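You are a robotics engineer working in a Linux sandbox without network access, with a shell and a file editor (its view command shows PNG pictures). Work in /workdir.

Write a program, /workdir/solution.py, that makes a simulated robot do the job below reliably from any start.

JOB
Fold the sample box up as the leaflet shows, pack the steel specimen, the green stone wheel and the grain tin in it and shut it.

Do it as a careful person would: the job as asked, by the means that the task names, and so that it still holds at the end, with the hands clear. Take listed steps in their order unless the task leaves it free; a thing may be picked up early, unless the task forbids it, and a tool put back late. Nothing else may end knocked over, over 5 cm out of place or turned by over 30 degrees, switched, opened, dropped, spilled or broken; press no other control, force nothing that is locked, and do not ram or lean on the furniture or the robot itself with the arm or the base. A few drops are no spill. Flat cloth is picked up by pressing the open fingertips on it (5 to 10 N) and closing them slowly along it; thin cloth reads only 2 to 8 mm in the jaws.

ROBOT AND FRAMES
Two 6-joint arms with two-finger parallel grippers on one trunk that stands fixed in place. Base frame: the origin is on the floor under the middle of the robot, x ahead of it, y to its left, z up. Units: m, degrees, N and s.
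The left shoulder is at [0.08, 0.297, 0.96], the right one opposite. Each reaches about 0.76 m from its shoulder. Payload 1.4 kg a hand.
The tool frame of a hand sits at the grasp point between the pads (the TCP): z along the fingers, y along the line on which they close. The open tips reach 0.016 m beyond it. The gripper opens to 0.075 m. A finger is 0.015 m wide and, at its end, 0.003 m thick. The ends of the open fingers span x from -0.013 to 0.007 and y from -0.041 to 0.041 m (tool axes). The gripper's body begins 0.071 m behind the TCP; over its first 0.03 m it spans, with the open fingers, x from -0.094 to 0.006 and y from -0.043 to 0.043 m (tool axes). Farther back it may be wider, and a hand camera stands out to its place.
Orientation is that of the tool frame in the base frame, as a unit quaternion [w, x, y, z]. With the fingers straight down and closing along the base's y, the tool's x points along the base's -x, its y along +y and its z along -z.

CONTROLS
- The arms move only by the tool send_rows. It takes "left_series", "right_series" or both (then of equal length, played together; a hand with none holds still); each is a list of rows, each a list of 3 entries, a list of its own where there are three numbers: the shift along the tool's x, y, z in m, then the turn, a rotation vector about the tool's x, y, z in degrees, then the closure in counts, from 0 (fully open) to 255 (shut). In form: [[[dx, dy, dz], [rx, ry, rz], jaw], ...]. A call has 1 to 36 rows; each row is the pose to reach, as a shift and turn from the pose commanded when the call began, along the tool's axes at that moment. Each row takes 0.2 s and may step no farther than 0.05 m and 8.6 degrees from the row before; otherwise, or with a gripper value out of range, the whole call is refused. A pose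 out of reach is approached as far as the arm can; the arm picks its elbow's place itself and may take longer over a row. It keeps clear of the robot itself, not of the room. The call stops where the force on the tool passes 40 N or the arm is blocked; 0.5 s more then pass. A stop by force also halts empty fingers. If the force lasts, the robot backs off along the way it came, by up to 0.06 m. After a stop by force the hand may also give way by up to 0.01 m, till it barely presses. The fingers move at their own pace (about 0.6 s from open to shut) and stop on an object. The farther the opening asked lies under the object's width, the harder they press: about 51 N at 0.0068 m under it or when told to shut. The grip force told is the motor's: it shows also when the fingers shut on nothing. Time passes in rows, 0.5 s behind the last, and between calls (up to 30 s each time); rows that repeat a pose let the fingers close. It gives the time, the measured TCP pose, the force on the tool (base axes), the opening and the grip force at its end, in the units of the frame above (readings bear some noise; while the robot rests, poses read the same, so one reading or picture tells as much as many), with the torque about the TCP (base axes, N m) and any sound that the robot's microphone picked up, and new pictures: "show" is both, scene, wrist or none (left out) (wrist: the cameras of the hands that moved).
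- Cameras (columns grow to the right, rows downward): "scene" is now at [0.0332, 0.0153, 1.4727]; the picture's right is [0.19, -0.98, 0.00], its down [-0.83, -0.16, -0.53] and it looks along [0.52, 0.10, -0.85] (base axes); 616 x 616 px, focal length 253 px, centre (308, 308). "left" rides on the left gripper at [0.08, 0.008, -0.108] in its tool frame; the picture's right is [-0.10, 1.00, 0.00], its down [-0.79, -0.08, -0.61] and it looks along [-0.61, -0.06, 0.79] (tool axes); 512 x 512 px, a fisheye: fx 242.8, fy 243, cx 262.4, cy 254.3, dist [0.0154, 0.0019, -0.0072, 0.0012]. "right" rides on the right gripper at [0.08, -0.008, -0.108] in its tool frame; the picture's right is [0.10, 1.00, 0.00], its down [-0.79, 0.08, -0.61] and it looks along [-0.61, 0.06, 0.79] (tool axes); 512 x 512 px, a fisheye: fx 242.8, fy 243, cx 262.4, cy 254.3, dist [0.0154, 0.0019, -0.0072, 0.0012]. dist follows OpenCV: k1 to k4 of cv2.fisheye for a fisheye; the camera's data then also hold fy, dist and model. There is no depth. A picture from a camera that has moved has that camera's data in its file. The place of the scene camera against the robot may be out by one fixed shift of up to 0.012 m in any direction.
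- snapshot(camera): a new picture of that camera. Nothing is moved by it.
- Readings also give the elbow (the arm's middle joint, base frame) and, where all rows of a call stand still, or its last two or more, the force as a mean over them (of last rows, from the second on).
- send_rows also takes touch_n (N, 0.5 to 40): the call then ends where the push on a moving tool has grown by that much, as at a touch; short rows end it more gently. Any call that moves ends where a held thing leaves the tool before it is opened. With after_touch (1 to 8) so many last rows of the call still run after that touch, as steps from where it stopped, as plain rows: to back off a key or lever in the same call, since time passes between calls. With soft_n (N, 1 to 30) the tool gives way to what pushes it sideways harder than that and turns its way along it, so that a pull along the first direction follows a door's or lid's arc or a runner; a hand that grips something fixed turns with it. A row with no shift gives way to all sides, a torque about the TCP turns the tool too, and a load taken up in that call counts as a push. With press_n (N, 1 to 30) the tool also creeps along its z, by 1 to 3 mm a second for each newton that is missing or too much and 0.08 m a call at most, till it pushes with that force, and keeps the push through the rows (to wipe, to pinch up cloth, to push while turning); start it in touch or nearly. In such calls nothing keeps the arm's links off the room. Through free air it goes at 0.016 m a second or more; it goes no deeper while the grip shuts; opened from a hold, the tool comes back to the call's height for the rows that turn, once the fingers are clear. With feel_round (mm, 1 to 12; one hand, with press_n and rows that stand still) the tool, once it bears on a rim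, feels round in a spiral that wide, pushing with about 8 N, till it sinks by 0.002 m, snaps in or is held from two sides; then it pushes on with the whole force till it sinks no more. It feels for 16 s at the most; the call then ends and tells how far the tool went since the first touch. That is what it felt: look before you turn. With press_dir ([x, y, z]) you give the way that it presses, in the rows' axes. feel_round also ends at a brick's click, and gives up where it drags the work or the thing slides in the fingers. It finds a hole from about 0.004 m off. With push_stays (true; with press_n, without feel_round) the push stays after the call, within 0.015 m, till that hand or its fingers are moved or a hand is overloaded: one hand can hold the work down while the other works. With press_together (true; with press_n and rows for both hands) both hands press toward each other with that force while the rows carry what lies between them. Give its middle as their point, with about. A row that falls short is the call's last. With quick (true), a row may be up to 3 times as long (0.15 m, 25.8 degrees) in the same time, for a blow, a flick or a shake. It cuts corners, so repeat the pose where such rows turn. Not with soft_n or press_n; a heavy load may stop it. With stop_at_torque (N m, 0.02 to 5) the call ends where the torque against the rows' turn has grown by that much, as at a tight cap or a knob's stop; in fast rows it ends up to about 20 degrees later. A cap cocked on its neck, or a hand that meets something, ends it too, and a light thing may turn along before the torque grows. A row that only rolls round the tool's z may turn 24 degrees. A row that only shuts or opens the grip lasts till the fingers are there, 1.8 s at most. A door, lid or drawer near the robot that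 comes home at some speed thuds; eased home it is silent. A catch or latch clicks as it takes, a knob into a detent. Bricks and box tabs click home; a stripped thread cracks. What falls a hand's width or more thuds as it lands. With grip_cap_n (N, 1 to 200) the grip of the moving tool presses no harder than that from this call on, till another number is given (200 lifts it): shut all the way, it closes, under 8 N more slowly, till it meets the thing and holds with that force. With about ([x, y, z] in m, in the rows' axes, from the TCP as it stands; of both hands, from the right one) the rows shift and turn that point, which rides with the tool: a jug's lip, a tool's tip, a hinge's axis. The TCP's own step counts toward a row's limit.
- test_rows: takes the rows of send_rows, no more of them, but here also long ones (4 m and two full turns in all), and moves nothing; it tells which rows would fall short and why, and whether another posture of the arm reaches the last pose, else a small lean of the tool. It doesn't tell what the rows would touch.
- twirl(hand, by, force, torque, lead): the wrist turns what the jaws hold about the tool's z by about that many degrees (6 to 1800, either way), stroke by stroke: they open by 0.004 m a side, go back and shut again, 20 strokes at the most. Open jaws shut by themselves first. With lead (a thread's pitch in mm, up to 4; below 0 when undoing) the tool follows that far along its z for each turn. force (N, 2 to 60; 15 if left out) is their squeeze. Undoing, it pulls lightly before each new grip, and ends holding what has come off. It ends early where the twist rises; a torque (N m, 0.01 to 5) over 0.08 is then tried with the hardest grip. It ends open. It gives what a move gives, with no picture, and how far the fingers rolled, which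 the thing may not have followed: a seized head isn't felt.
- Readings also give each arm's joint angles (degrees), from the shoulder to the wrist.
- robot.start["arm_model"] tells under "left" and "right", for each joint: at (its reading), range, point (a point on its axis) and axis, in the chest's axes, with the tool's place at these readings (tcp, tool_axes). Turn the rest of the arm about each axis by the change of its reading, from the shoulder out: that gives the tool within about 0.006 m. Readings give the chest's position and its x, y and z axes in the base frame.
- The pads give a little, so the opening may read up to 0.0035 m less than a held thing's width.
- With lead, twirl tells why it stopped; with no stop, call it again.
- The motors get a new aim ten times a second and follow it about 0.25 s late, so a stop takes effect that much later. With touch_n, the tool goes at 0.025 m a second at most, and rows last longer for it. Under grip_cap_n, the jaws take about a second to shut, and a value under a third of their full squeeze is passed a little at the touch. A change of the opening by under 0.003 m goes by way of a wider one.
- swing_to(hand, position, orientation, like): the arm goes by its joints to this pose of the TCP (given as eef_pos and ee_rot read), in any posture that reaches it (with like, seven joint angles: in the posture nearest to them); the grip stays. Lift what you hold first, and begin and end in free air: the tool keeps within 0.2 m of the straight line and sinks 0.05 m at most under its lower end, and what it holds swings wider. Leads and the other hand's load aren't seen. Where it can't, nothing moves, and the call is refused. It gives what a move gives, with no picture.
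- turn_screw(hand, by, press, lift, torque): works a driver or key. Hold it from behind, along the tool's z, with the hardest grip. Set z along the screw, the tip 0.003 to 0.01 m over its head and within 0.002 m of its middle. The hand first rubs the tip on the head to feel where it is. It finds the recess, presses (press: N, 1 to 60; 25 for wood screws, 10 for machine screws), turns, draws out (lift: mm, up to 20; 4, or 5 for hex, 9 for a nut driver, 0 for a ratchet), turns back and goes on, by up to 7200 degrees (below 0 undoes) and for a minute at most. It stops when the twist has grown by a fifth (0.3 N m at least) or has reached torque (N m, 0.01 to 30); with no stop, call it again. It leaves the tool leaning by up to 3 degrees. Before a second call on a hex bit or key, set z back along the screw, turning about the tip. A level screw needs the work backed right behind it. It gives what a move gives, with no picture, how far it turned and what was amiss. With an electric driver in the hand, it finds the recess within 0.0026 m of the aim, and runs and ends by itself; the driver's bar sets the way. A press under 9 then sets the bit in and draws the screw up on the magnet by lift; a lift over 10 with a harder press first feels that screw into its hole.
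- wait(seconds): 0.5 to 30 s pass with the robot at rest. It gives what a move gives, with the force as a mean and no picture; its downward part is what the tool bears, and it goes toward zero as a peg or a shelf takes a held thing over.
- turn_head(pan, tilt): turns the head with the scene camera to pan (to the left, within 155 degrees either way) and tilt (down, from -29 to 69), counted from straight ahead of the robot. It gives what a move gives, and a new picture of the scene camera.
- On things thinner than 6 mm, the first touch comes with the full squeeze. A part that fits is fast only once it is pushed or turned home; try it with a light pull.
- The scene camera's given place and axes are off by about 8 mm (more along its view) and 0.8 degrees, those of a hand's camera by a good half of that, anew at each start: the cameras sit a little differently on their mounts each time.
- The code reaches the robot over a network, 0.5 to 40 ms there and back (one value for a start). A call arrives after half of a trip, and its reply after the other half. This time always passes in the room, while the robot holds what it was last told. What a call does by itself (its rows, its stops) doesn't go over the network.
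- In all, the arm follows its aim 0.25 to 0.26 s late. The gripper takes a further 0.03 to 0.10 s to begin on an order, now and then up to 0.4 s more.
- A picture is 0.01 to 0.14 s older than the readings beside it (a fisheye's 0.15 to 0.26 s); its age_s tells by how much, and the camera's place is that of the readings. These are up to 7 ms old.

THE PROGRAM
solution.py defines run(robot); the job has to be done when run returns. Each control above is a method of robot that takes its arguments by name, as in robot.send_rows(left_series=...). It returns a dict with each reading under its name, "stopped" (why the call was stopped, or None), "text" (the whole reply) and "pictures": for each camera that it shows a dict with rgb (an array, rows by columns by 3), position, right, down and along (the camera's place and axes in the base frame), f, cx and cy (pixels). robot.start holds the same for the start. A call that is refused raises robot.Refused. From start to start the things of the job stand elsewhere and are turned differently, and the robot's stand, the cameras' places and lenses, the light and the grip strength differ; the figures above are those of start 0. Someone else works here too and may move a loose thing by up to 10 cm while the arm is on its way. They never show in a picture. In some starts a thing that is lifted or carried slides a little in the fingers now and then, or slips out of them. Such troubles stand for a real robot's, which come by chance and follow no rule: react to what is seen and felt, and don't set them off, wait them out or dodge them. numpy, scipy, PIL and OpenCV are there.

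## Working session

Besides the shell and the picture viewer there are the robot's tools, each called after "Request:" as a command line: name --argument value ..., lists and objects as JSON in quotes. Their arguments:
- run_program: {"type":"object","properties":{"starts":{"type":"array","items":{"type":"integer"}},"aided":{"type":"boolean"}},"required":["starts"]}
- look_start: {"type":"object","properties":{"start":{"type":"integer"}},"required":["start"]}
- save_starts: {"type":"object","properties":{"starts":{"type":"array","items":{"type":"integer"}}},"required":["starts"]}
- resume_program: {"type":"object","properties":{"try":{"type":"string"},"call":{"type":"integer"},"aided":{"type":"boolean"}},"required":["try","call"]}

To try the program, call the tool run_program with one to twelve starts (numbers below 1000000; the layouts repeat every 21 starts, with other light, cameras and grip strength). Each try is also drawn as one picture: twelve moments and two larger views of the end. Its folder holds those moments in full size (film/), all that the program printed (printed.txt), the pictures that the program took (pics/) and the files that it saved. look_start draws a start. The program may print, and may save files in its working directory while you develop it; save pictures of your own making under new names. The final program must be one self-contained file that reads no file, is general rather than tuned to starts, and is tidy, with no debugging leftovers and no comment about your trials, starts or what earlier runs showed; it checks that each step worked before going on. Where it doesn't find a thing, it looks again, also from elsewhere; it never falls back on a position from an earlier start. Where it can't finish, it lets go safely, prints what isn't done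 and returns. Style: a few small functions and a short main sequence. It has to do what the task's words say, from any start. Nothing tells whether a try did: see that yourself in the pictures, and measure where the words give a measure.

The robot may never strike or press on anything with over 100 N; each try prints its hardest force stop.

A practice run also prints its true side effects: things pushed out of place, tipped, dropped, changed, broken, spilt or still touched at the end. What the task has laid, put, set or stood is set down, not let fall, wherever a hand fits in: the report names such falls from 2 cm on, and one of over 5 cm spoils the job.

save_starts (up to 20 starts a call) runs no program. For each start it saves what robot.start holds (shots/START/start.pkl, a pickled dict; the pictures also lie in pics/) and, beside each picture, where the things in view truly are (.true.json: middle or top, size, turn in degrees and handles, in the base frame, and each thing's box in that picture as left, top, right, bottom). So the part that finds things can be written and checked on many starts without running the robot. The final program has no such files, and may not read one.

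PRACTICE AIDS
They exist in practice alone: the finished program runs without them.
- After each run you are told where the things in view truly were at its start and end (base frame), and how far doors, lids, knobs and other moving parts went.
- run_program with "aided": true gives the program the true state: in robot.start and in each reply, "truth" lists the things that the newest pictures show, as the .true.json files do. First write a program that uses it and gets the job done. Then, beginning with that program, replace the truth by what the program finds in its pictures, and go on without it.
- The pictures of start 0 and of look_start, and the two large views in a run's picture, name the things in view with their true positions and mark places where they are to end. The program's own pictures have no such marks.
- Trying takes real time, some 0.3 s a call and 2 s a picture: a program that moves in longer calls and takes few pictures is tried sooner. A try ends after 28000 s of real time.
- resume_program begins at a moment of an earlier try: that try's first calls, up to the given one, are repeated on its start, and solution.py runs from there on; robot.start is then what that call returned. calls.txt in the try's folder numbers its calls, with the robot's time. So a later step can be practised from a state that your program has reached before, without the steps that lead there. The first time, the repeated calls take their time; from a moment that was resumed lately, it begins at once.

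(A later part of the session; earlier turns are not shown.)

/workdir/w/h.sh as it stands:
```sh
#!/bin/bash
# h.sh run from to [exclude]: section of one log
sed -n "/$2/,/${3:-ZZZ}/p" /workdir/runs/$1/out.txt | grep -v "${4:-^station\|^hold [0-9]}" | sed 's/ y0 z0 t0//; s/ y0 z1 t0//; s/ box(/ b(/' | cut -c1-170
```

Request:
run_program --starts '[0,1,2,3,6,8,9,10]' --aided true

```text
start 0: the program ran to its end; ended at 418 s after 248 calls; force stops 0; side effects: sample box is still touched; picture: runs/071_start0/film.png
truly, at the start (base frame, m): sample box middle [0.495, 0.217, 0.741], turned 147.0 degrees; steel specimen middle [0.62, -0.164, 0.75], turned -50.0 degrees; sample box inside top [0.494, 0.215, 0.743], turned 147.0 degrees; green stone wheel middle [0.452, -0.206, 0.749], turned -73.0 degrees; grain tin middle [0.541, 0.446, 0.749], turned 117.0 degrees; sample box lid flap middle [0.349, -0.013, 0.741], turned to 0.0 degrees (shut 90.0, open 0.0); sample box right back ear middle [0.355, 0.193, 0.741], turned to 0.0 degrees (shut 90.0, open 0.0); sample box right side middle [0.406, 0.274, 0.741], turned to 0.0 degrees (shut 90.0, open 0.0); sample box right lid wing middle [0.313, 0.109, 0.741], turned to 0.0 degrees (shut 90.0, open 0.0); sample box lid middle [0.395, 0.06, 0.741], turned to -0.0 degrees (shut 90.0, open 0.0); sample box left lid wing middle [0.473, 0.006, 0.741], turned to 0.0 degrees (shut 90.0, open 0.0); sample box back wall middle [0.443, 0.136, 0.741], turned to -0.0 degrees (shut 90.0, open 0.0); sample box right front ear middle [0.458, 0.356, 0.741], turned to -0.0 degrees (shut 90.0, open 0.0); sample box front wall middle [0.546, 0.298, 0.741], turned to -0.0 degrees (shut 90.0, open 0.0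); sample box wall top middle [0.561, 0.321, 0.741], turned to -0.0 degrees (shut 90.0, open 0.0); sample box left back ear middle [0.533, 0.08, 0.741], turned to 0.0 degrees (shut 90.0, open 0.0)
truly, at the end (base frame, m): sample box middle [0.369, -0.074, 0.741], turned 178.0 degrees; steel specimen middle [0.62, -0.164, 0.75], turned -50.0 degrees; sample box inside top [0.369, -0.076, 0.743], turned 178.0 degrees; green stone wheel middle [0.424, -0.475, 0.749], turned -129.0 degrees; grain tin middle [0.541, 0.446, 0.749], turned 117.0 degrees; sample box inner wall middle [0.371, 0.004, 0.791], turned to 63.6 degrees (shut 90.0, open 0.0); sample box right back ear middle [0.311, -0.142, 0.767], turned to 87.8 degrees (shut 90.0, open 0.0); sample box wall top middle [0.372, 0.028, 0.781], turned to 52.1 degrees (shut 90.0, open 0.0); sample box back wall middle [0.366, -0.17, 0.741], turned to 0.1 degrees (shut 90.0, open 0.0); sample box front wall middle [0.371, 0.013, 0.76], turned to 49.4 degrees (shut 90.0, open 0.0); sample box right front ear middle [0.317, -0.002, 0.767], turned to 84.5 degrees (shut 90.0, open 0.0); sample box left back ear middle [0.422, -0.146, 0.766], turned to 85.5 degrees (shut 90.0, open 0.0); sample box left front ear middle [0.424, -0.006, 0.766], turned to 86.2 degrees (shut 90.0, open 0.0); sample box right side middle [0.286, -0.072, 0.766], turned to 86.8 degrees (shut 90.0, open 0.0); sample box left side middle [0.451, -0.077, 0.766], turned to 88.8 degrees (shut 90.0, open 0.0); sample box lid middle [0.364, -0.261, 0.742], turned to -0.1 degrees (shut 90.0, open 0.0)
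truly, parts that move: sample box lid flap turns from 90 (shut) to 0 (open) degrees: 0 at the start, 0 to 0.1 on the way, 0.1 at the end; sample box right back ear turns from 90 (shut) to 0 (open) degrees: 0 at the start, -33.3 to 151.6 on the way, 87.8 at the end; sample box right side turns from 90 (shut) to 0 (open) degrees: 0 at the start, 0 to 149.8 on the way, 86.8 at the end; sample box right lid wing turns from 90 (shut) to 0 (open) degrees: 0 at the start, 0 to 0.5 on the way, 0.4 at the end; sample box lid turns from 90 (shut) to 0 (open) degrees: -0 at the start, -0.2 to 5.5 on the way, -0.1 at the end; sample box left lid wing turns from 90 (shut) to 0 (open) degrees: 0 at the start, 0 to 0.6 on the way, 0.5 at the end; sample box back wall turns from 90 (shut) to 0 (open) degrees: -0 at the start, -0.8 to 6.7 on the way, 0.1 at the end; sample box right front ear turns from 90 (shut) to 0 (open) degrees: -0 at the start, -32.7 to 141.7 on the way, 84.5 at the end

start 1: the program ran to its end; ended at 471 s after 281 calls; force stops 1, the hardest at 40 N; side effects: sample box is still touched; sample box inner is still touched; picture: runs/071_start1/film.png
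truly, at the start (base frame, m): sample box middle [0.327, 0.007, 0.741], turned 151.0 degrees; steel specimen middle [0.34, -0.325, 0.75], turned 123.0 degrees; sample box inside top [0.327, 0.005, 0.743], turned 151.0 degrees; green stone wheel middle [0.448, -0.263, 0.749], turned 102.0 degrees; grain tin middle [0.252, 0.206, 0.749], turned -16.0 degrees; sample box right side middle [0.235, 0.057, 0.741], turned to -0.0 degrees (shut 90.0, open 0.0); sample box left lid wing middle [0.321, -0.205, 0.741], turned to 0.0 degrees (shut 90.0, open 0.0); sample box right front ear middle [0.281, 0.143, 0.741], turned to -0.0 degrees (shut 90.0, open 0.0); sample box right back ear middle [0.189, -0.026, 0.741], turned to 0.0 degrees (shut 90.0, open 0.0); sample box lid middle [0.238, -0.157, 0.741], turned to -0.0 degrees (shut 90.0, open 0.0); sample box left back ear middle [0.375, -0.127, 0.741], turned to 0.0 degrees (shut 90.0, open 0.0); sample box front wall middle [0.373, 0.091, 0.741], turned to -0.0 degrees (shut 90.0, open 0.0); sample box back wall middle [0.282, -0.077, 0.741], turned to -0.0 degrees (shut 90.0, open 0.0); sample box lid flap middle [0.197, -0.232, 0.741], turned to 0.0 degrees (shut 90.0, open 0.0); sample box wall top middle [0.386, 0.115, 0.741], turned to -0.0 degrees (shut 90.0, open 0.0); sample box inner wall middle [0.399, 0.139, 0.741], turned to 0.0 degrees (shut 90.0, open 0.0)
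truly, at the end (base frame, m): sample box middle [0.358, -0.07, 0.741], turned -172.0 degrees; steel specimen middle [0.315, -0.363, 0.75], turned 116.0 degrees; sample box inside top [0.359, -0.072, 0.743], turned -172.0 degrees; green stone wheel middle [0.446, -0.47, 0.749], turned 45.0 degrees; sample box inner wall middle [0.35, -0.012, 0.818], turned to 13.7 degrees (shut 90.0, open 0.0); sample box wall top middle [0.349, -0.003, 0.793], turned to 2.9 degrees (shut 90.0, open 0.0); sample box front wall middle [0.349, -0.001, 0.766], turned to 93.9 degrees (shut 90.0, open 0.0); sample box back wall middle [0.372, -0.165, 0.742], turned to 0.2 degrees (shut 90.0, open 0.0); sample box right back ear middle [0.304, -0.148, 0.773], turned to 87.5 degrees (shut 90.0, open 0.0); sample box right front ear middle [0.288, -0.017, 0.774], turned to 101.1 degrees (shut 90.0, open 0.0); sample box left front ear middle [0.411, 0.0, 0.773], turned to 101.6 degrees (shut 90.0, open 0.0); sample box left back ear middle [0.431, -0.131, 0.773], turned to 85.7 degrees (shut 90.0, open 0.0); sample box right side middle [0.27, -0.083, 0.764], turned to 70.3 degrees (shut 90.0, open 0.0); sample box left side middle [0.447, -0.058, 0.764], turned to 71.3 degrees (shut 90.0, open 0.0); sample box lid middle [0.384, -0.255, 0.742], turned to -0.2 degrees (shut 90.0, open 0.0); sample box right lid wing middle [0.29, -0.271, 0.742], turned to 0.5 degrees (shut 90.0, open 0.0)
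truly, parts that move: sample box right side turns from 90 (shut) to 0 (open) degrees: -0 at the start, -0 to 151.2 on the way, 70.3 at the end; sample box left lid wing turns from 90 (shut) to 0 (open) degrees: 0 at the start, 0 to 1 on the way, 0.9 at the end; sample box right front ear turns from 90 (shut) to 0 (open) degrees: -0 at the start, -39.2 to 145.6 on the way, 101.1 at the end; sample box right back ear turns from 90 (shut) to 0 (open) degrees: 0 at the start, -39.8 to 152 on the way, 87.5 at the end; sample box lid turns from 90 (shut) to 0 (open) degrees: -0 at the start, -0.4 to 3.9 on the way, -0.2 at the end; sample box left back ear turns from 90 (shut) to 0 (open) degrees: 0 at the start, -51.6 to 150.8 on the way, 85.7 at the end; sample box front wall turns from 90 (shut) to 0 (open) degrees: -0 at the start, -1.6 to 102.8 on the way, 93.9 at the end; sample box back wall turns from 90 (shut) to 0 (open) degrees: -0 at the start, -1.6 to 4 on the way, 0.2 at the end

start 2: the program ran to its end; ended at 606 s after 339 calls; force stops 1, the hardest at 40 N; side effects: none; picture: runs/071_start2/film.png
truly, at the start (base frame, m): sample box middle [0.444, 0.047, 0.741], turned -27.0 degrees; steel specimen middle [0.344, -0.19, 0.75], turned 116.0 degrees; sample box inside top [0.444, 0.049, 0.743], turned -27.0 degrees; green stone wheel middle [0.44, -0.276, 0.749], turned -58.0 degrees; grain tin middle [0.371, 0.327, 0.749], turned -88.0 degrees; sample box left side middle [0.349, 0.094, 0.741], turned to -0.0 degrees (shut 90.0, open 0.0); sample box left back ear middle [0.392, 0.179, 0.741], turned to 0.0 degrees (shut 90.0, open 0.0); sample box left front ear middle [0.306, 0.007, 0.741], turned to -0.0 degrees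 (shut 90.0, open 0.0); sample box inner wall middle [0.376, -0.087, 0.741], turned to 0.0 degrees (shut 90.0, open 0.0); sample box left lid wing middle [0.443, 0.259, 0.741], turned to 0.0 degrees (shut 90.0, open 0.0); sample box wall top middle [0.388, -0.063, 0.741], turned to -0.0 degrees (shut 90.0, open 0.0); sample box back wall middle [0.486, 0.133, 0.741], turned to -0.0 degrees (shut 90.0, open 0.0); sample box front wall middle [0.401, -0.039, 0.741], turned to -0.0 degrees (shut 90.0, open 0.0); sample box lid middle [0.527, 0.214, 0.741], turned to 0.0 degrees (shut 90.0, open 0.0); sample box right front ear middle [0.494, -0.087, 0.741], turned to -0.0 degrees (shut 90.0, open 0.0); sample box right side middle [0.538, 0.0, 0.741], turned to -0.0 degrees (shut 90.0, open 0.0)
truly, at the end (base frame, m): sample box middle [0.39, -0.055, 0.741], turned -1.0 degrees; steel specimen middle [0.386, -0.022, 0.753], turned -179.0 degrees; sample box inside top [0.39, -0.054, 0.743], turned -1.0 degrees; green stone wheel middle [0.354, -0.07, 0.752], turned 33.0 degrees; grain tin middle [0.416, -0.067, 0.752], turned -90.0 degrees; sample box wall top middle [0.389, -0.124, 0.79], turned to 80.3 degrees (shut 90.0, open 0.0); sample box left front ear middle [0.337, -0.123, 0.766], turned to 89.6 degrees (shut 90.0, open 0.0); sample box front wall middle [0.389, -0.127, 0.766], turned to 89.5 degrees (shut 90.0, open 0.0); sample box inner wall middle [0.389, -0.12, 0.767], turned to 98.7 degrees (shut 90.0, open 0.0); sample box left side middle [0.309, -0.054, 0.766], turned to 89.7 degrees (shut 90.0, open 0.0); sample box left lid wing middle [0.313, -0.05, 0.77], turned to 87.8 degrees (shut 90.0, open 0.0); sample box lid middle [0.39, -0.048, 0.788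], turned to 93.6 degrees (shut 90.0, open 0.0); sample box left back ear middle [0.337, 0.014, 0.766], turned to 89.4 degrees (shut 90.0, open 0.0); sample box back wall middle [0.391, 0.017, 0.766], turned to 87.4 degrees (shut 90.0, open 0.0); sample box right lid wing middle [0.467, -0.052, 0.77], turned to 91.0 degrees (shut 90.0, open 0.0); sample box right side middle [0.472, -0.057, 0.766], turned to 89.7 degrees (shut 90.0, open 0.0)
truly, parts that move: sample box left side turns from 90 (shut) to 0 (open) degrees: -0 at the start, -0 to 150.3 on the way, 89.7 at the end; sample box left back ear turns from 90 (shut) to 0 (open) degrees: 0 at the start, -35.8 to 151.4 on the way, 89.4 at the end; sample box left front ear turns from 90 (shut) to 0 (open) degrees: -0 at the start, -35.3 to 141.5 on the way, 89.6 at the end; sample box inner wall turns from 90 (shut) to 0 (open) degrees: 0 at the start, 0 to 110.2 on the way, 98.7 at the end; sample box left lid wing turns from 90 (shut) to 0 (open) degrees: 0 at the start, 0 to 153 on the way, 87.8 at the end; sample box wall top turns from 90 (shut) to 0 (open) degrees: -0 at the start, -0 to 97.6 on the way, 80.3 at the end; sample box back wall turns from 90 (shut) to 0 (open) degrees: -0 at the start, -6.4 to 90.5 on the way, 87.4 at the end; sample box front wall turns from 90 (shut) to 0 (open) degrees: -0 at the start, -2 to 91.6 on the way, 89.5 at the end

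start 3: the program ran to its end; ended at 862 s after 477 calls; force stops 0; side effects: none; picture: runs/071_start3/film.png
truly, at the start (base frame, m): sample box middle [0.37, 0.044, 0.741], turned -155.0 degrees; steel specimen middle [0.47, -0.364, 0.75], turned 123.0 degrees; sample box inside top [0.371, 0.042, 0.743], turned -155.0 degrees; green stone wheel middle [0.255, -0.16, 0.749], turned 13.0 degrees; grain tin middle [0.266, 0.233, 0.749], turned -144.0 degrees; sample box right lid wing middle [0.365, -0.168, 0.741], turned to 0.0 degrees (shut 90.0, open 0.0); sample box front wall middle [0.329, 0.131, 0.741], turned to -0.0 degrees (shut 90.0, open 0.0); sample box wall top middle [0.318, 0.155, 0.741], turned to -0.0 degrees (shut 90.0, open 0.0); sample box right front ear middle [0.233, 0.087, 0.741], turned to -0.0 degrees (shut 90.0, open 0.0); sample box inner wall middle [0.306, 0.18, 0.741], turned to 0.0 degrees (shut 90.0, open 0.0); sample box right side middle [0.275, -0.001, 0.741], turned to -0.0 degrees (shut 90.0, open 0.0); sample box right back ear middle [0.315, -0.087, 0.741], turned to 0.0 degrees (shut 90.0, open 0.0); sample box lid middle [0.45, -0.125, 0.741], turned to 0.0 degrees (shut 90.0, open 0.0); sample box left front ear middle [0.424, 0.177, 0.741], turned to -0.0 degrees (shut 90.0, open 0.0); sample box lid flap middle [0.486, -0.202, 0.741], turned to 0.0 degrees (shut 90.0, open 0.0); sample box left side middle [0.466, 0.089, 0.741], turned to -0.0 degrees (shut 90.0, open 0.0)
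truly, at the end (base frame, m): sample box middle [0.29, 0.312, 0.741], turned -173.0 degrees; steel specimen middle [0.293, 0.252, 0.753], turned -177.0 degrees; sample box inside top [0.29, 0.31, 0.743], turned -173.0 degrees; green stone wheel middle [0.253, 0.302, 0.752], turned -60.0 degrees; grain tin middle [0.323, 0.297, 0.752], turned 93.0 degrees; sample box right back ear middle [0.244, 0.237, 0.766], turned to 88.0 degrees (shut 90.0, open 0.0); sample box left back ear middle [0.354, 0.246, 0.766], turned to 77.7 degrees (shut 90.0, open 0.0); sample box wall top middle [0.281, 0.38, 0.79], turned to 81.7 degrees (shut 90.0, open 0.0); sample box left side middle [0.371, 0.322, 0.766], turned to 88.7 degrees (shut 90.0, open 0.0); sample box right side middle [0.208, 0.302, 0.766], turned to 88.9 degrees (shut 90.0, open 0.0); sample box back wall middle [0.301, 0.217, 0.745], turned to 9.3 degrees (shut 90.0, open 0.0); sample box inner wall middle [0.282, 0.376, 0.767], turned to 97.3 degrees (shut 90.0, open 0.0); sample box lid middle [0.308, 0.16, 0.806], turned to 49.7 degrees (shut 90.0, open 0.0); sample box front wall middle [0.281, 0.383, 0.766], turned to 89.5 degrees (shut 90.0, open 0.0); sample box right lid wing middle [0.229, 0.164, 0.818], turned to 87.1 degrees (shut 90.0, open 0.0); sample box left lid wing middle [0.386, 0.184, 0.818], turned to 81.1 degrees (shut 90.0, open 0.0)
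truly, parts that move: sample box right lid wing turns from 90 (shut) to 0 (open) degrees: 0 at the start, 0 to 152.9 on the way, 87.1 at the end; sample box front wall turns from 90 (shut) to 0 (open) degrees: -0 at the start, -4 to 92.3 on the way, 89.5 at the end; sample box wall top turns from 90 (shut) to 0 (open) degrees: -0 at the start, -0 to 97.8 on the way, 81.7 at the end; sample box right front ear turns from 90 (shut) to 0 (open) degrees: -0 at the start, -41.3 to 141.8 on the way, 89.6 at the end; sample box inner wall turns from 90 (shut) to 0 (open) degrees: 0 at the start, 0 to 111.6 on the way, 97.3 at the end; sample box right side turns from 90 (shut) to 0 (open) degrees: -0 at the start, -0 to 151.7 on the way, 88.9 at the end; sample box right back ear turns from 90 (shut) to 0 (open) degrees: 0 at the start, -41.8 to 151.4 on the way, 88 at the end; sample box lid turns from 90 (shut) to 0 (open) degrees: 0 at the start, -6.3 to 91.8 on the way, 49.7 at the end

start 6: the program ran to its end; ended at 615 s after 346 calls; force stops 0; side effects: none; picture: runs/071_start6/film.png
truly, at the start (base frame, m): sample box middle [0.297, 0.083, 0.741], turned 23.0 degrees; steel specimen middle [0.54, -0.217, 0.75], turned -163.0 degrees; sample box inside top [0.297, 0.084, 0.743], turned 23.0 degrees; green stone wheel middle [0.253, -0.175, 0.749], turned 154.0 degrees; grain tin middle [0.255, 0.413, 0.749], turned -164.0 degrees; sample box right back ear middle [0.358, 0.211, 0.741], turned to 0.0 degrees (shut 90.0, open 0.0); sample box left front ear middle [0.238, -0.048, 0.741], turned to -0.0 degrees (shut 90.0, open 0.0); sample box right lid wing middle [0.312, 0.294, 0.741], turned to 0.0 degrees (shut 90.0, open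 0.0); sample box back wall middle [0.26, 0.171, 0.741], turned to -0.0 degrees (shut 90.0, open 0.0); sample box wall top middle [0.345, -0.031, 0.741], turned to -0.0 degrees (shut 90.0, open 0.0); sample box inner wall middle [0.356, -0.056, 0.741], turned to 0.0 degrees (shut 90.0, open 0.0); sample box right side middle [0.395, 0.123, 0.741], turned to -0.0 degrees (shut 90.0, open 0.0); sample box front wall middle [0.335, -0.006, 0.741], turned to -0.0 degrees (shut 90.0, open 0.0); sample box lid middle [0.225, 0.254, 0.741], turned to 0.0 degrees (shut 90.0, open 0.0); sample box left side middle [0.2, 0.042, 0.741], turned to -0.0 degrees (shut 90.0, open 0.0); sample box lid flap middle [0.192, 0.334, 0.741], turned to 0.0 degrees (shut 90.0, open 0.0)
truly, at the end (base frame, m): sample box middle [0.35, -0.047, 0.741], turned -1.0 degrees; steel specimen middle [0.343, -0.008, 0.753], turned 174.0 degrees; sample box inside top [0.35, -0.045, 0.743], turned -1.0 degrees; green stone wheel middle [0.319, -0.057, 0.752], turned 153.0 degrees; grain tin middle [0.372, -0.056, 0.752], turned 152.0 degrees; sample box wall top middle [0.349, -0.116, 0.79], turned to 81.4 degrees (shut 90.0, open 0.0); sample box left front ear middle [0.296, -0.115, 0.766], turned to 89.6 degrees (shut 90.0, open 0.0); sample box front wall middle [0.348, -0.119, 0.766], turned to 89.5 degrees (shut 90.0, open 0.0); sample box inner wall middle [0.349, -0.112, 0.767], turned to 97.7 degrees (shut 90.0, open 0.0); sample box lid flap middle [0.349, -0.107, 0.766], turned to 85.4 degrees (shut 90.0, open 0.0); sample box lid middle [0.35, -0.04, 0.787], turned to 94.3 degrees (shut 90.0, open 0.0); sample box left side middle [0.268, -0.046, 0.766], turned to 89.7 degrees (shut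 90.0, open 0.0); sample box left lid wing middle [0.273, -0.041, 0.769], turned to 89.0 degrees (shut 90.0, open 0.0); sample box back wall middle [0.351, 0.025, 0.766], turned to 87.5 degrees (shut 90.0, open 0.0); sample box left back ear middle [0.296, 0.022, 0.766], turned to 89.4 degrees (shut 90.0, open 0.0); sample box right side middle [0.431, -0.049, 0.766], turned to 89.7 degrees (shut 90.0, open 0.0)
truly, parts that move: sample box right back ear turns from 90 (shut) to 0 (open) degrees: 0 at the start, -38.7 to 145.2 on the way, 84.7 at the end; sample box left front ear turns from 90 (shut) to 0 (open) degrees: -0 at the start, -40 to 141 on the way, 89.6 at the end; sample box right lid wing turns from 90 (shut) to 0 (open) degrees: 0 at the start, 0 to 154.9 on the way, 88.4 at the end; sample box back wall turns from 90 (shut) to 0 (open) degrees: -0 at the start, -6.1 to 90.6 on the way, 87.5 at the end; sample box wall top turns from 90 (shut) to 0 (open) degrees: -0 at the start, -0.1 to 97.7 on the way, 81.4 at the end; sample box inner wall turns from 90 (shut) to 0 (open) degrees: 0 at the start, 0 to 109.8 on the way, 97.7 at the end; sample box right side turns from 90 (shut) to 0 (open) degrees: -0 at the start, -0 to 151.1 on the way, 89.7 at the end; sample box front wall turns from 90 (shut) to 0 (open) degrees: -0 at the start, -2.5 to 92.1 on the way, 89.5 at the end

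start 8: the program ran to its end; ended at 604 s after 336 calls; force stops 0; side effects: none; picture: runs/071_start8/film.png
truly, at the start (base frame, m): sample box middle [0.329, 0.128, 0.741], turned 18.0 degrees; steel specimen middle [0.391, -0.138, 0.75], turned 113.0 degrees; sample box inside top [0.328, 0.129, 0.743], turned 18.0 degrees; green stone wheel middle [0.478, -0.172, 0.749], turned -7.0 degrees; grain tin middle [0.362, 0.573, 0.749], turned -139.0 degrees; sample box back wall middle [0.299, 0.219, 0.741], turned to -0.0 degrees (shut 90.0, open 0.0); sample box lid middle [0.271, 0.305, 0.741], turned to 0.0 degrees (shut 90.0, open 0.0); sample box right lid wing middle [0.361, 0.337, 0.741], turned to 0.0 degrees (shut 90.0, open 0.0); sample box right back ear middle [0.4, 0.251, 0.741], turned to 0.0 degrees (shut 90.0, open 0.0); sample box left lid wing middle [0.18, 0.278, 0.741], turned to 0.0 degrees (shut 90.0, open 0.0); sample box left back ear middle [0.199, 0.186, 0.741], turned to 0.0 degrees (shut 90.0, open 0.0); sample box lid flap middle [0.244, 0.386, 0.741], turned to 0.0 degrees (shut 90.0, open 0.0); sample box right side middle [0.429, 0.16, 0.741], turned to -0.0 degrees (shut 90.0, open 0.0); sample box left side middle [0.228, 0.095, 0.741], turned to -0.0 degrees (shut 90.0, open 0.0); sample box front wall middle [0.358, 0.037, 0.741], turned to -0.0 degrees (shut 90.0, open 0.0); sample box right front ear middle [0.459, 0.068, 0.741], turned to -0.0 degrees (shut 90.0, open 0.0)
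truly, at the end (base frame, m): sample box middle [0.401, -0.049, 0.741], turned 0.0 degrees; steel specimen middle [0.397, -0.015, 0.753], turned 179.0 degrees; sample box inside top [0.401, -0.047, 0.743], turned 0.0 degrees; green stone wheel middle [0.364, -0.062, 0.752], turned 17.0 degrees; grain tin middle [0.425, -0.059, 0.752], turned 166.0 degrees; sample box wall top middle [0.4, -0.117, 0.79], turned to 80.3 degrees (shut 90.0, open 0.0); sample box left front ear middle [0.348, -0.117, 0.766], turned to 89.6 degrees (shut 90.0, open 0.0); sample box front wall middle [0.4, -0.121, 0.766], turned to 89.5 degrees (shut 90.0, open 0.0); sample box inner wall middle [0.4, -0.114, 0.767], turned to 98.7 degrees (shut 90.0, open 0.0); sample box left side middle [0.319, -0.048, 0.766], turned to 89.7 degrees (shut 90.0, open 0.0); sample box left lid wing middle [0.323, -0.044, 0.77], turned to 88.6 degrees (shut 90.0, open 0.0); sample box lid middle [0.401, -0.042, 0.788], turned to 94.0 degrees (shut 90.0, open 0.0); sample box left back ear middle [0.346, 0.02, 0.766], turned to 89.4 degrees (shut 90.0, open 0.0); sample box back wall middle [0.401, 0.024, 0.766], turned to 87.4 degrees (shut 90.0, open 0.0); sample box right side middle [0.482, -0.049, 0.766], turned to 89.6 degrees (shut 90.0, open 0.0); sample box right lid wing middle [0.478, -0.045, 0.77], turned to 89.8 degrees (shut 90.0, open 0.0)
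truly, parts that move: sample box back wall turns from 90 (shut) to 0 (open) degrees: -0 at the start, -6.3 to 90.6 on the way, 87.4 at the end; sample box lid turns from 90 (shut) to 0 (open) degrees: 0 at the start, -3.7 to 94 on the way, 94 at the end; sample box right lid wing turns from 90 (shut) to 0 (open) degrees: 0 at the start, 0 to 156.2 on the way, 89.8 at the end; sample box right back ear turns from 90 (shut) to 0 (open) degrees: 0 at the start, -52.5 to 148.4 on the way, 86.7 at the end; sample box left lid wing turns from 90 (shut) to 0 (open) degrees: 0 at the start, 0 to 153.9 on the way, 88.6 at the end; sample box left back ear turns from 90 (shut) to 0 (open) degrees: 0 at the start, -39.8 to 151.4 on the way, 89.4 at the end; sample box lid flap turns from 90 (shut) to 0 (open) degrees: 0 at the start, 0 to 112.2 on the way, 85.7 at the end; sample box right side turns from 90 (shut) to 0 (open) degrees: -0 at the start, -0 to 154.7 on the way, 89.6 at the end

start 9: the program ran to its end; ended at 409 s after 220 calls; force stops 1, the hardest at 40 N; side effects: sample box is still touched; sample box inner is still touched; picture: runs/071_start9/film.png
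truly, at the start (base frame, m): sample box middle [0.512, 0.226, 0.741], turned 142.0 degrees; steel specimen middle [0.598, -0.126, 0.75], turned 11.0 degrees; sample box inside top [0.511, 0.225, 0.743], turned 142.0 degrees; green stone wheel middle [0.457, -0.194, 0.749], turned 179.0 degrees; grain tin middle [0.432, 0.492, 0.749], turned 151.0 degrees; sample box right back ear middle [0.37, 0.216, 0.741], turned to 0.0 degrees (shut 90.0, open 0.0); sample box right lid wing middle [0.321, 0.135, 0.741], turned to 0.0 degrees (shut 90.0, open 0.0); sample box lid flap middle [0.345, 0.012, 0.741], turned to 0.0 degrees (shut 90.0, open 0.0); sample box right side middle [0.428, 0.291, 0.741], turned to 0.0 degrees (shut 90.0, open 0.0); sample box back wall middle [0.453, 0.151, 0.741], turned to -0.0 degrees (shut 90.0, open 0.0); sample box lid middle [0.397, 0.079, 0.741], turned to 0.0 degrees (shut 90.0, open 0.0); sample box right front ear middle [0.488, 0.368, 0.741], turned to -0.0 degrees (shut 90.0, open 0.0); sample box left lid wing middle [0.471, 0.019, 0.741], turned to 0.0 degrees (shut 90.0, open 0.0); sample box left back ear middle [0.537, 0.086, 0.741], turned to 0.0 degrees (shut 90.0, open 0.0); sample box front wall middle [0.571, 0.302, 0.741], turned to -0.0 degrees (shut 90.0, open 0.0); sample box left side middle [0.595, 0.161, 0.741], turned to -0.0 degrees (shut 90.0, open 0.0)
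truly, at the end (base frame, m): sample box middle [0.369, -0.109, 0.741], turned -175.0 degrees; steel specimen middle [0.594, -0.34, 0.75], turned -1.0 degrees; sample box inside top [0.369, -0.111, 0.743], turned -175.0 degrees; green stone wheel middle [0.518, -0.354, 0.749], turned -103.0 degrees; sample box wall top middle [0.363, -0.043, 0.79], turned to 87.4 degrees (shut 90.0, open 0.0); sample box front wall middle [0.362, -0.039, 0.766], turned to 91.0 degrees (shut 90.0, open 0.0); sample box inner wall middle [0.365, -0.068, 0.782], turned to 20.2 degrees (shut 90.0, open 0.0); sample box right back ear middle [0.322, -0.184, 0.765], turned to 87.2 degrees (shut 90.0, open 0.0); sample box right front ear middle [0.311, -0.052, 0.765], turned to 101.6 degrees (shut 90.0, open 0.0); sample box left front ear middle [0.415, -0.043, 0.765], turned to 101.6 degrees (shut 90.0, open 0.0); sample box back wall middle [0.378, -0.205, 0.742], turned to 0.2 degrees (shut 90.0, open 0.0); sample box right side middle [0.288, -0.117, 0.766], turned to 91.6 degrees (shut 90.0, open 0.0); sample box left back ear middle [0.429, -0.175, 0.765], turned to 84.7 degrees (shut 90.0, open 0.0); sample box left side middle [0.449, -0.102, 0.766], turned to 91.6 degrees (shut 90.0, open 0.0); sample box lid middle [0.386, -0.295, 0.742], turned to -0.2 degrees (shut 90.0, open 0.0); sample box right lid wing middle [0.292, -0.307, 0.742], turned to 0.3 degrees (shut 90.0, open 0.0)
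truly, parts that move: sample box right back ear turns from 90 (shut) to 0 (open) degrees: 0 at the start, -38.7 to 151.4 on the way, 87.2 at the end; sample box right lid wing turns from 90 (shut) to 0 (open) degrees: 0 at the start, 0 to 0.4 on the way, 0.3 at the end; sample box lid flap turns from 90 (shut) to 0 (open) degrees: 0 at the start, 0 to 0.4 on the way, 0.4 at the end; sample box right side turns from 90 (shut) to 0 (open) degrees: 0 at the start, 0 to 151 on the way, 91.6 at the end; sample box back wall turns from 90 (shut) to 0 (open) degrees: -0 at the start, -1.4 to 4.8 on the way, 0.2 at the end; sample box lid turns from 90 (shut) to 0 (open) degrees: 0 at the start, -0.5 to 4.4 on the way, -0.2 at the end; sample box right front ear turns from 90 (shut) to 0 (open) degrees: -0 at the start, -38.2 to 142 on the way, 101.6 at the end; sample box left lid wing turns from 90 (shut) to 0 (open) degrees: 0 at the start, 0 to 0.6 on the way, 0.5 at the end

start 10: the program ran to its end; ended at 605 s after 335 calls; force stops 0; side effects: none; picture: runs/071_start10/film.png
truly, at the start (base frame, m): sample box middle [0.416, 0.034, 0.741], turned -10.0 degrees; steel specimen middle [0.422, -0.175, 0.75], turned -156.0 degrees; sample box inside top [0.416, 0.036, 0.743], turned -10.0 degrees; green stone wheel middle [0.34, -0.163, 0.749], turned -132.0 degrees; grain tin middle [0.387, 0.421, 0.749], turned 146.0 degrees; sample box inner wall middle [0.389, -0.114, 0.741], turned to 0.0 degrees (shut 90.0, open 0.0); sample box wall top middle [0.394, -0.087, 0.741], turned to -0.0 degrees (shut 90.0, open 0.0); sample box front wall middle [0.399, -0.06, 0.741], turned to -0.0 degrees (shut 90.0, open 0.0); sample box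 left front ear middle [0.295, -0.043, 0.741], turned to -0.0 degrees (shut 90.0, open 0.0); sample box right front ear middle [0.502, -0.081, 0.741], turned to -0.0 degrees (shut 90.0, open 0.0); sample box left back ear middle [0.329, 0.146, 0.741], turned to 0.0 degrees (shut 90.0, open 0.0); sample box left side middle [0.312, 0.053, 0.741], turned to -0.0 degrees (shut 90.0, open 0.0); sample box left lid wing middle [0.356, 0.237, 0.741], turned to 0.0 degrees (shut 90.0, open 0.0); sample box back wall middle [0.433, 0.128, 0.741], turned to -0.0 degrees (shut 90.0, open 0.0); sample box lid middle [0.449, 0.217, 0.741], turned to -0.0 degrees (shut 90.0, open 0.0); sample box right side middle [0.52, 0.015, 0.741], turned to -0.0 degrees (shut 90.0, open 0.0)
truly, at the end (base frame, m): sample box middle [0.404, -0.042, 0.741], turned 2.0 degrees; steel specimen middle [0.397, -0.007, 0.753], turned -178.0 degrees; sample box inside top [0.403, -0.04, 0.743], turned 2.0 degrees; green stone wheel middle [0.37, -0.057, 0.752], turned -66.0 degrees; grain tin middle [0.432, -0.049, 0.752], turned 122.0 degrees; sample box wall top middle [0.406, -0.11, 0.79], turned to 81.0 degrees (shut 90.0, open 0.0); sample box left front ear middle [0.353, -0.112, 0.766], turned to 89.6 degrees (shut 90.0, open 0.0); sample box front wall middle [0.406, -0.113, 0.766], turned to 89.5 degrees (shut 90.0, open 0.0); sample box inner wall middle [0.406, -0.106, 0.767], turned to 98.0 degrees (shut 90.0, open 0.0); sample box left side middle [0.322, -0.044, 0.766], turned to 89.7 degrees (shut 90.0, open 0.0); sample box left lid wing middle [0.326, -0.039, 0.769], turned to 87.8 degrees (shut 90.0, open 0.0); sample box lid middle [0.403, -0.035, 0.787], turned to 94.7 degrees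 (shut 90.0, open 0.0); sample box right side middle [0.485, -0.039, 0.766], turned to 89.9 degrees (shut 90.0, open 0.0); sample box right lid wing middle [0.48, -0.034, 0.769], turned to 90.3 degrees (shut 90.0, open 0.0); sample box left back ear middle [0.347, 0.025, 0.766], turned to 89.4 degrees (shut 90.0, open 0.0); sample box back wall middle [0.401, 0.031, 0.766], turned to 87.5 degrees (shut 90.0, open 0.0)
truly, parts that move: sample box inner wall turns from 90 (shut) to 0 (open) degrees: 0 at the start, 0 to 109.5 on the way, 98 at the end; sample box wall top turns from 90 (shut) to 0 (open) degrees: -0 at the start, -0 to 97.7 on the way, 81 at the end; sample box front wall turns from 90 (shut) to 0 (open) degrees: -0 at the start, -2.6 to 92 on the way, 89.5 at the end; sample box left front ear turns from 90 (shut) to 0 (open) degrees: -0 at the start, -39.9 to 141.5 on the way, 89.6 at the end; sample box right front ear turns from 90 (shut) to 0 (open) degrees: -0 at the start, -50.5 to 142.1 on the way, 89.6 at the end; sample box left back ear turns from 90 (shut) to 0 (open) degrees: 0 at the start, -40.4 to 152 on the way, 89.4 at the end; sample box left side turns from 90 (shut) to 0 (open) degrees: -0 at the start, -0 to 151.4 on the way, 89.7 at the end; sample box left lid wing turns from 90 (shut) to 0 (open) degrees: 0 at the start, 0 to 153 on the way, 87.8 at the end
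```

```bash
cd /workdir/w; for s in 0 1 9; do echo "#### $s"; ./h.sh 071_start$s "==== roll" | grep -v "^shut" | head -42 | cut -c1-130; done; grep -h "RETRY\|TROUBLE\|FAILED\|FAULT" ../runs/071_start{2,3,6,8,10}/out.txt | cut -c1-140
```

```text
#### 0
==== roll (call 166)
look168 r 181/9 d(0 0 0|0 0 1) F:29/29 T:1/1 I:13/13 S:90/85 b(5 0) y-1 z0 t0 
roll   t=305 r (1 -129 37.4) F(-0.8 -0.9 1.6) w=19.9 g=0 b(5 0) y-1 z0 t0 
roll   t=306 r (-1 -110 53.4) F(0.8 -2.6 -1.2) w=30.0 g=0 b(5 0) y-1 z0 t0 S=85 s=84 F=52 
roll   t=307 r (-1 -89 66.3) F(0.3 -2.9 0.7) w=40.3 g=0 b(5 0) y-1 z0 t0 F=72 T=3 
roll   t=308 r (0 -66 69.6) F(0.1 -3.8 1.3) w=46.2 g=1 b(5 0) y-1 z0 t0 Ef=91 ef=91 F=91 T=6 I=15 
roll   t=310 r (0 -60 65.9) F(1.1 -5.1 7.0) w=46.5 g=2 b(5 0) y-1 z0 t0 Ef=107 ef=104 T=13 I=22 
roll   t=311 r (0 -57 61.3) F(-0.4 -3.1 10.2) w=43.0 g=4 b(5 0) y-1 z0 t0 T=30 I=24 
roll   t=312 r (0 -54 54.4) F(0.5 -0.9 12.8) w=43.1 g=4 b(5 0) y-1 z0 t0 T=56 
roll   t=313 r (0 -54 53.5) F(-0.5 -2.3 13.4) w=43.0 g=4 b(5 0) y-1 z0 t0 Ef=104 T=57 
roll   t=316 r (0 -52 51.4) F(-1.0 -6.3 18.3) w=35.3 g=1 b(5 0) y-1 z0 t0 T=67 
wait   t=319 r (0 -52 51.0) F(-1.4 -5.8 17.6) w=35.6 g=2 b(5 0) y-1 z0 t0 s=86 T=69 
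wait   t=322 r (0 -52 50.3) F(-0.0 -5.0 18.0) w=35.6 g=1 b(5 0) y-1 z0 t0 S=87 T=72 
wait   t=324 r (0 -52 49.8) F(-0.8 -6.0 16.9) w=35.6 g=1 b(5 0) y-1 z0 t0 T=74 
wait   t=326 r (0 -52 49.2) F(-0.6 -5.3 17.1) w=35.6 g=1 b(5 0) y-1 z0 t0 T=76 
wait   t=329 r (0 -52 48.6) F(0.1 -5.4 17.1) w=35.6 g=2 b(5 0) y-1 z0 t0 s=89 T=79 
wait   t=332 r (0 -52 47.6) F(-0.8 -4.4 16.8) w=35.6 g=1 b(5 0) y-1 z0 t0 S=90 T=82 
wait   t=334 r (0 -40 38.9) F(-1.9 1.0 9.5) w=35.9 g=4 b(5 0) y-1 z0 t0 Ef=99 ef=93 T=86 I=30 
   FAULT stopped in row 2 (left hand): the held thing left the tool; the comman [] of 4
roll   t=337 r (-3 -52 6.4) F(-0.9 1.1 2.8) w=31.6 g=1 b(2 -7) y-1 z0 t0 Ef=90 ef=90 T=97 I=61 
roll   t=338 r (-3 -50 4.6) F(-1.0 -0.2 6.1) w=30.4 g=0 b(2 -7) y-1 z0 t0 I=60 
==== seat (call 190)
deep   t=341 r (-3 -62 6.7) F(-1.0 -0.3 -0.0) w=30.3 g=2 b(2 -7) y-1 z0 t0 I=58 
   FAULT stopped in row 3 (left hand): the held thing left the tool; the comman [] of 4
out    t=355 r (-1 -64 60.0) F(0.0 0.1 0.1) w=24.6 g=0 b(3 -6) 
top    t=357 r (3 -63 29.1) F(1.2 2.0 1.5) w=0.0 g=39 b(3 -6) 
deep   t=361 r (1 -60 49.0) F(-0.4 -2.5 18.1) w=30.4 g=2 b(3 -6) F=87 T=58 I=63 
out    t=374 r (0 -63 64.5) F(0.6 0.4 0.1) w=25.3 g=0 b(3 -6) Ef=87 ef=85 F=52 T=54 I=62 
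top    t=376 r (0 -63 51.6) F(0.1 0.5 12.4) w=0.1 g=36 b(3 -6) ef=88 T=53 I=68 
deep   t=380 r (0 -58 50.0) F(-0.8 -1.9 17.6) w=30.2 g=1 b(3 -6) T=57 I=65 
out    t=393 r (0 -61 67.3) F(-0.2 -1.3 -0.9) w=24.9 g=0 b(3 -6) ef=84 I=64 
top    t=396 r (1 -63 51.8) F(0.6 0.1 16.1) w=0.1 g=38 b(3 -6) ef=88 I=70 
deep   t=400 r (0 -59 49.8) F(-2.2 -2.9 16.0) w=30.1 g=1 b(3 -6) F=52 T=58 I=64 
out    t=412 r (-1 -64 63.1) F(-1.8 -1.9 0.2) w=25.1 g=0 b(3 -6) Ef=86 ef=84 I=64 
top    t=416 r (0 -63 51.2) F(-1.0 0.1 20.4) w=0.1 g=37 b(3 -6) ef=88 I=72 
TROUBLE the tabs do not click home ['line 1446, in seat']
#### 1
==== roll (call 208)
look210 r 188/15 d(0 -2 0|0 0 -1) F:28/29 T:1/1 I:13/12 S:90/86 b(0 3) 
roll   t=379 r (-1 -130 35.5) F(0.4 -1.1 -0.4) w=20.1 g=0 b(0 3) 
roll   t=380 r (-1 -109 53.1) F(0.1 -0.6 -1.5) w=29.8 g=0 b(0 3) F=49 
roll   t=382 r (-1 -89 64.7) F(0.6 -1.3 0.1) w=39.9 g=0 b(0 3) F=65 T=4 I=15 
roll   t=383 r (-1 -65 69.0) F(-0.6 -2.8 1.9) w=46.1 g=0 b(0 3) Ef=89 ef=88 F=84 
roll   t=384 r (-1 -62 55.7) F(-0.2 -4.8 4.2) w=46.2 g=1 b(0 3) F=91 
roll   t=386 r (-3 -69 34.6) F(0.9 -1.1 0.5) w=43.5 g=0 b(0 3) F=85 T=1 I=13 
roll   t=387 r (-4 -68 25.9) F(1.7 0.9 5.6) w=41.2 g=0 b(0 3) 
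roll   t=388 r (-4 -68 20.9) F(1.2 0.6 7.7) w=41.0 g=0 b(0 3) 
roll   t=391 r (-5 -69 10.8) F(-0.4 -2.5 5.4) w=34.7 g=0 b(0 3) 
roll   t=392 r (-6 -76 1.7) F(-0.6 -4.3 5.4) w=30.4 g=0 b(0 3) Ef=97 ef=95 F=91 T=5 
roll   t=394 r (-6 -86 2.5) F(-1.1 -6.6 8.5) w=30.1 g=0 b(0 3) S=83 Ef=119 ef=111 T=11 I=17 
==== seat (call 224)
deep   t=396 r (-6 -99 5.5) F(-1.4 -7.8 2.1) w=30.2 g=0 b(0 3) S=79 s=81 ef=130 F=95 T=10 
out    t=408 r (0 -76 56.8) F(0.4 -2.2 -0.9) w=24.6 g=0 b(0 4) Ef=92 ef=93 F=91 T=4 I=15 
top    t=411 r (0 -74 40.4) F(0.8 -0.4 2.2) w=0.0 g=44 b(0 4) Ef=88 ef=88 F=85 T=6 I=19 
deep   t=415 r (-2 -86 19.2) F(-2.2 -6.2 9.4) w=29.6 g=0 b(0 4) S=76 Ef=124 ef=136 F=96 T=8 I=15 
out    t=427 r (-1 -76 58.2) F(0.9 -0.1 -0.5) w=24.6 g=0 b(0 4) Ef=92 ef=93 T=3 
top    t=430 r (-1 -79 23.1) F(1.2 -0.4 4.1) w=0.3 g=45 b(0 4) Ef=88 ef=88 F=85 T=8 I=22 
deep   t=434 r (-2 -84 15.5) F(-0.6 -5.4 4.8) w=29.8 g=0 b(0 4) S=71 s=75 Ef=132 ef=145 F=100 T=6 I=14 
out    t=446 r (0 -76 58.1) F(0.9 -0.4 0.2) w=24.6 g=0 b(0 4) Ef=93 ef=93 F=91 T=3 
top    t=449 r (-2 -79 22.8) F(-0.7 0.1 7.4) w=0.0 g=45 b(0 4) Ef=88 ef=88 F=86 T=8 I=21 
deep   t=453 r (-3 -83 12.7) F(-1.4 -5.9 4.9) w=29.9 g=0 b(0 4) Ef=140 ef=146 F=103 T=5 I=13 
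out    t=466 r (0 -74 57.4) F(-0.5 -1.7 -1.1) w=24.7 g=0 b(0 4) Ef=95 ef=95 F=92 
top    t=469 r (0 -80 22.0) F(-0.8 -1.1 12.0) w=0.2 g=45 b(0 4) S=71 Ef=87 ef=87 F=84 T=10 I=23 
TROUBLE the tabs do not click home ['line 1446, in seat']
#### 9
==== roll (call 186)
look188 r 136/6 d(0 0 0|0 -0 -0) F:28/28 T:1/1 I:13/13 S:89/85 b(4 0) 
roll   t=346 r (0 -130 35.1) F(-0.2 -0.0 0.3) w=20.0 g=0 b(4 0) 
roll   t=348 r (-1 -110 53.2) F(-0.2 -1.3 -0.7) w=30.1 g=0 b(4 0) F=49 
roll   t=349 r (-1 -90 66.1) F(0.2 -2.9 0.8) w=40.1 g=0 b(4 0) ef=85 F=68 T=4 I=14 
roll   t=350 r (-1 -65 70.3) F(0.0 -1.3 1.2) w=46.1 g=1 b(4 0) Ef=89 ef=89 F=88 
roll   t=351 r (-1 -61 64.0) F(0.5 -4.7 6.3) w=46.5 g=2 b(4 0) Ef=96 ef=95 F=91 T=9 I=18 
roll   t=353 r (-2 -58 60.6) F(-0.8 -4.9 11.5) w=44.1 g=4 b(4 0) Ef=108 ef=107 T=14 I=23 
roll   t=354 r (-3 -56 56.2) F(-0.9 -2.8 13.0) w=42.5 g=4 b(4 0) T=31 
roll   t=355 r (-3 -54 51.7) F(0.1 -2.1 14.5) w=42.3 g=4 b(4 0) Ef=105 ef=103 T=55 
roll   t=359 r (-2 -52 51.0) F(-0.6 -6.2 18.1) w=35.7 g=1 b(4 0) T=62 
wait   t=361 r (-2 -52 50.6) F(-1.0 -5.8 19.1) w=35.7 g=1 b(4 0) T=64 
wait   t=364 r (-2 -52 50.1) F(-0.3 -5.3 16.8) w=35.7 g=2 b(4 0) T=66 
wait   t=366 r (-2 -52 49.9) F(-0.3 -5.9 18.4) w=35.7 g=2 b(4 0) T=68 I=22 
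wait   t=369 r (-2 -52 49.7) F(-0.4 -5.5 17.5) w=35.7 g=1 b(4 0) T=69 I=21 
wait   t=371 r (-2 -52 49.3) F(-0.1 -6.1 17.7) w=35.7 g=1 b(4 0) s=86 T=71 
wait   t=374 r (-2 -52 48.8) F(-0.5 -5.5 17.9) w=35.7 g=1 b(4 0) T=73 I=20 
wait   t=376 r (-2 -51 48.5) F(-1.0 -5.2 16.8) w=35.7 g=2 b(5 0) S=88 T=74 
wait   t=379 r (-2 -51 48.2) F(-1.1 -4.7 17.2) w=35.7 g=2 b(5 0) T=76 
wait   t=381 r (-2 -51 48.0) F(-0.5 -5.0 16.9) w=35.7 g=2 b(5 0) T=77 
wait   t=384 r (-2 -51 47.7) F(0.5 -5.4 17.2) w=35.7 g=2 b(5 0) s=89 T=79 
wait   t=386 r (-2 -52 47.3) F(-0.9 -4.2 16.4) w=35.7 g=1 b(5 0) T=80 
wait   t=389 r (-2 -51 46.9) F(0.5 -4.8 16.1) w=35.7 g=2 b(5 0) S=90 T=82 
wait   t=391 r (-2 -51 46.7) F(-0.5 -4.8 16.3) w=35.7 g=1 b(5 0) T=83 
wait   t=394 r (-2 -51 46.3) F(0.2 -5.8 16.5) w=35.7 g=2 b(5 0) T=85 
wait   t=396 r (-2 -51 46.0) F(-0.3 -4.9 16.7) w=35.7 g=2 b(5 0) 
wait   t=399 r (-2 -51 46.0) F(0.7 -4.7 16.2) w=35.7 g=2 b(5 0) T=86 
wait   t=401 r (-2 -51 45.9) F(0.2 -5.3 16.3) w=35.7 g=1 b(5 0) 
wait   t=404 r (-2 -51 45.8) F(0.4 -5.0 16.4) w=35.7 g=1 b(5 0) Ef=102 
wait   t=406 r (-2 -51 45.7) F(0.1 -4.5 17.3) w=35.7 g=2 b(5 0) T=87 
wait   t=409 r (-2 -51 45.6) F(-0.9 -4.4 15.3) w=35.7 g=2 b(5 0) 
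TROUBLE the top of the front wall does not fold ['line 1409, in roll_over']
   FAULT stopped in row 4 (right hand): the held thing left the tool; the comma [] of 4
   FAULT stopped in row 6 (right hand): the force on the tool passed its limit  [] of 6
RETRY stopped in row 6 (right hand): the force on the tool passed its limit at 40 N (the readings are from after the stop); the commanded po
   FAULT stopped in row 3 (left hand): the held thing left the tool; the comman [] of 4
   FAULT None ["row 3 (row 3: the arm would meet the robot's body; short by 0.005 m and 1.0 degrees)"] of 4
look346 r 112/113 d(-1 0 0|-0 -0 -0) B:90/17 lid:72/90 flap:64/64 FAILED box(-3 -110) y-1 z0 t0 
look356 r 99/165 d(2 -11 0|-0 0 -1) B:87/8 lid:89/49 flap:86/63 Eb:90/78 FAILED box(0 -158) y-1 z0 t0 B=8 lid=49 
look356 r 141/153 d(-2 -3 0|-0 0 1) B:88/8 lid:91/49 flap:86/63 Eb:90/78 FAILED box(1 -93) y3 z0 t0 
RETRY the lid does not stay down
look374 r 226/111 d(-1 -8 0|0 0 -0) B:52/8 Eb:89/78 FAILED box(-4 -1) y0 z0 t0 
look383 r 62/130 d(-1 1 0|-0 0 0) B:90/16 lid:72/90 flap:63/63 w:92/88 FAILED box(-1 -108) y1 z0 t0 
look393 r 77/143 d(3 -3 0|-0 -0 -0) B:88/8 lid:91/49 flap:86/63 Eb:90/78 FAILED box(0 -154) y0 z0 t0 B=8 lid=49 
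look393 r 77/135 d(-1 6 0|0 0 1) B:88/8 lid:92/49 flap:86/63 Eb:90/78 FAILED box(-2 -261) y0 z0 t0 
RETRY the lid does not stay down
look401 r 210/108 d(-1 -3 0|0 0 1) B:51/8 lid:51/49 Eb:90/78 FAILED box(0 3) y1 z0 t0 
look411 r 228/110 d(-1 -7 0|0 0 -0) B:51/8 Eb:89/78 FAILED box(-3 -1) y0 z0 t0 I=97 
look411 r 226/112 d(2 -26 0|0 0 1) B:51/8 Eb:89/78 FAILED box(0 -20) y1 z0 t0 
look412 r 227/110 d(2 -26 0|0 0 1) B:51/8 Eb:89/78 FAILED box(0 -20) y1 z0 t0 
look412 r 229/109 d(2 -26 0|0 0 1) B:51/8 Eb:89/78 FAILED box(1 -19) y1 z0 t0 
look417 r 225/108 d(-1 -3 0|0 0 0) B:51/8 Eb:89/78 FAILED box(-2 3) y0 z0 t0 
look417 r 225/108 d(2 -7 0|0 0 2) B:51/8 Eb:89/78 FAILED box(1 0) y1 z0 t0 
look428 r 39/155 d(0 0 0|0 0 0) B:89/17 lid:71/89 flap:63/64 Eb:90/78 W:89/82 FAILED box(4 -112) y0 z0 t0 
look438 r 152/137 d(6 -1 0|-0 -0 -1) B:88/10 lid:92/50 flap:86/64 Eb:90/78 W:89/82 FAILED box(5 -156) y-1 z0 t0 B=10 lid=50 
look438 r 76/127 d(-1 5 0|0 0 0) B:88/10 lid:92/50 flap:86/64 Eb:90/78 W:89/82 FAILED box(-1 -270) y0 z0 t0 
RETRY the lid does not stay down
look446 r 236/111 d(-2 -3 0|0 0 -0) B:49/10 lid:52/50 Eb:90/78 W:89/82 FAILED box(1 3) y0 z0 t0 
look456 r 229/108 d(0 -7 0|0 0 0) F:85/90 B:50/9 Eb:89/78 W:89/82 w:92/88 FAILED box(0 -2) y0 z0 t0 T=82 I=98 
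look456 r 230/108 d(1 -24 0|0 0 1) F:85/90 B:50/9 Eb:89/78 W:89/82 w:92/88 FAILED box(0 -20) y1 z0 t0 
look466 r 58/123 d(-1 0 0|0 0 -0) B:90/16 lid:72/90 flap:62/64 Eb:90/78 W:89/81 w:92/87 FAILED box(1 -111) y0 z0 t0 
look476 r 122/165 d(0 0 0|-0 0 1) B:88/9 lid:92/50 flap:86/63 Eb:90/78 W:89/81 FAILED box(0 -154) y0 z0 t0 B=9 lid=50 
look476 r 76/158 d(-1 -1 0|-0 0 1) B:88/9 lid:92/50 flap:86/63 Eb:90/78 W:89/81 FAILED box(-2 -248) y-1 z0 t0 
TROUBLE the lid does not stay down ['line 1590, in persist', 'line 1537, in shut', 'line 1549, in check_shut']
look110 l 85/39 d(2 1 -6|1 -1 1) F:11/12 T:5/5 I:17/15 B:4/4 lid:4/-0 FAILED box(3 4) y-2 z38 t12 Eb=1 F=12 T=5 I=15 B=4 
   FAULT None ["row 13 (row 13: the arm would meet the robot's body; short by 0.015 m and 2.0 degrees)"] of 13
   FAULT stopped in row 3 (right hand): the held thing left the tool; the comma [] of 4
   FAULT stopped in row 3 (right hand): the held thing left the tool; the comma [] of 4
   FAULT stopped in row 4 (right hand): the held thing left the tool; the comma [] of 4
```

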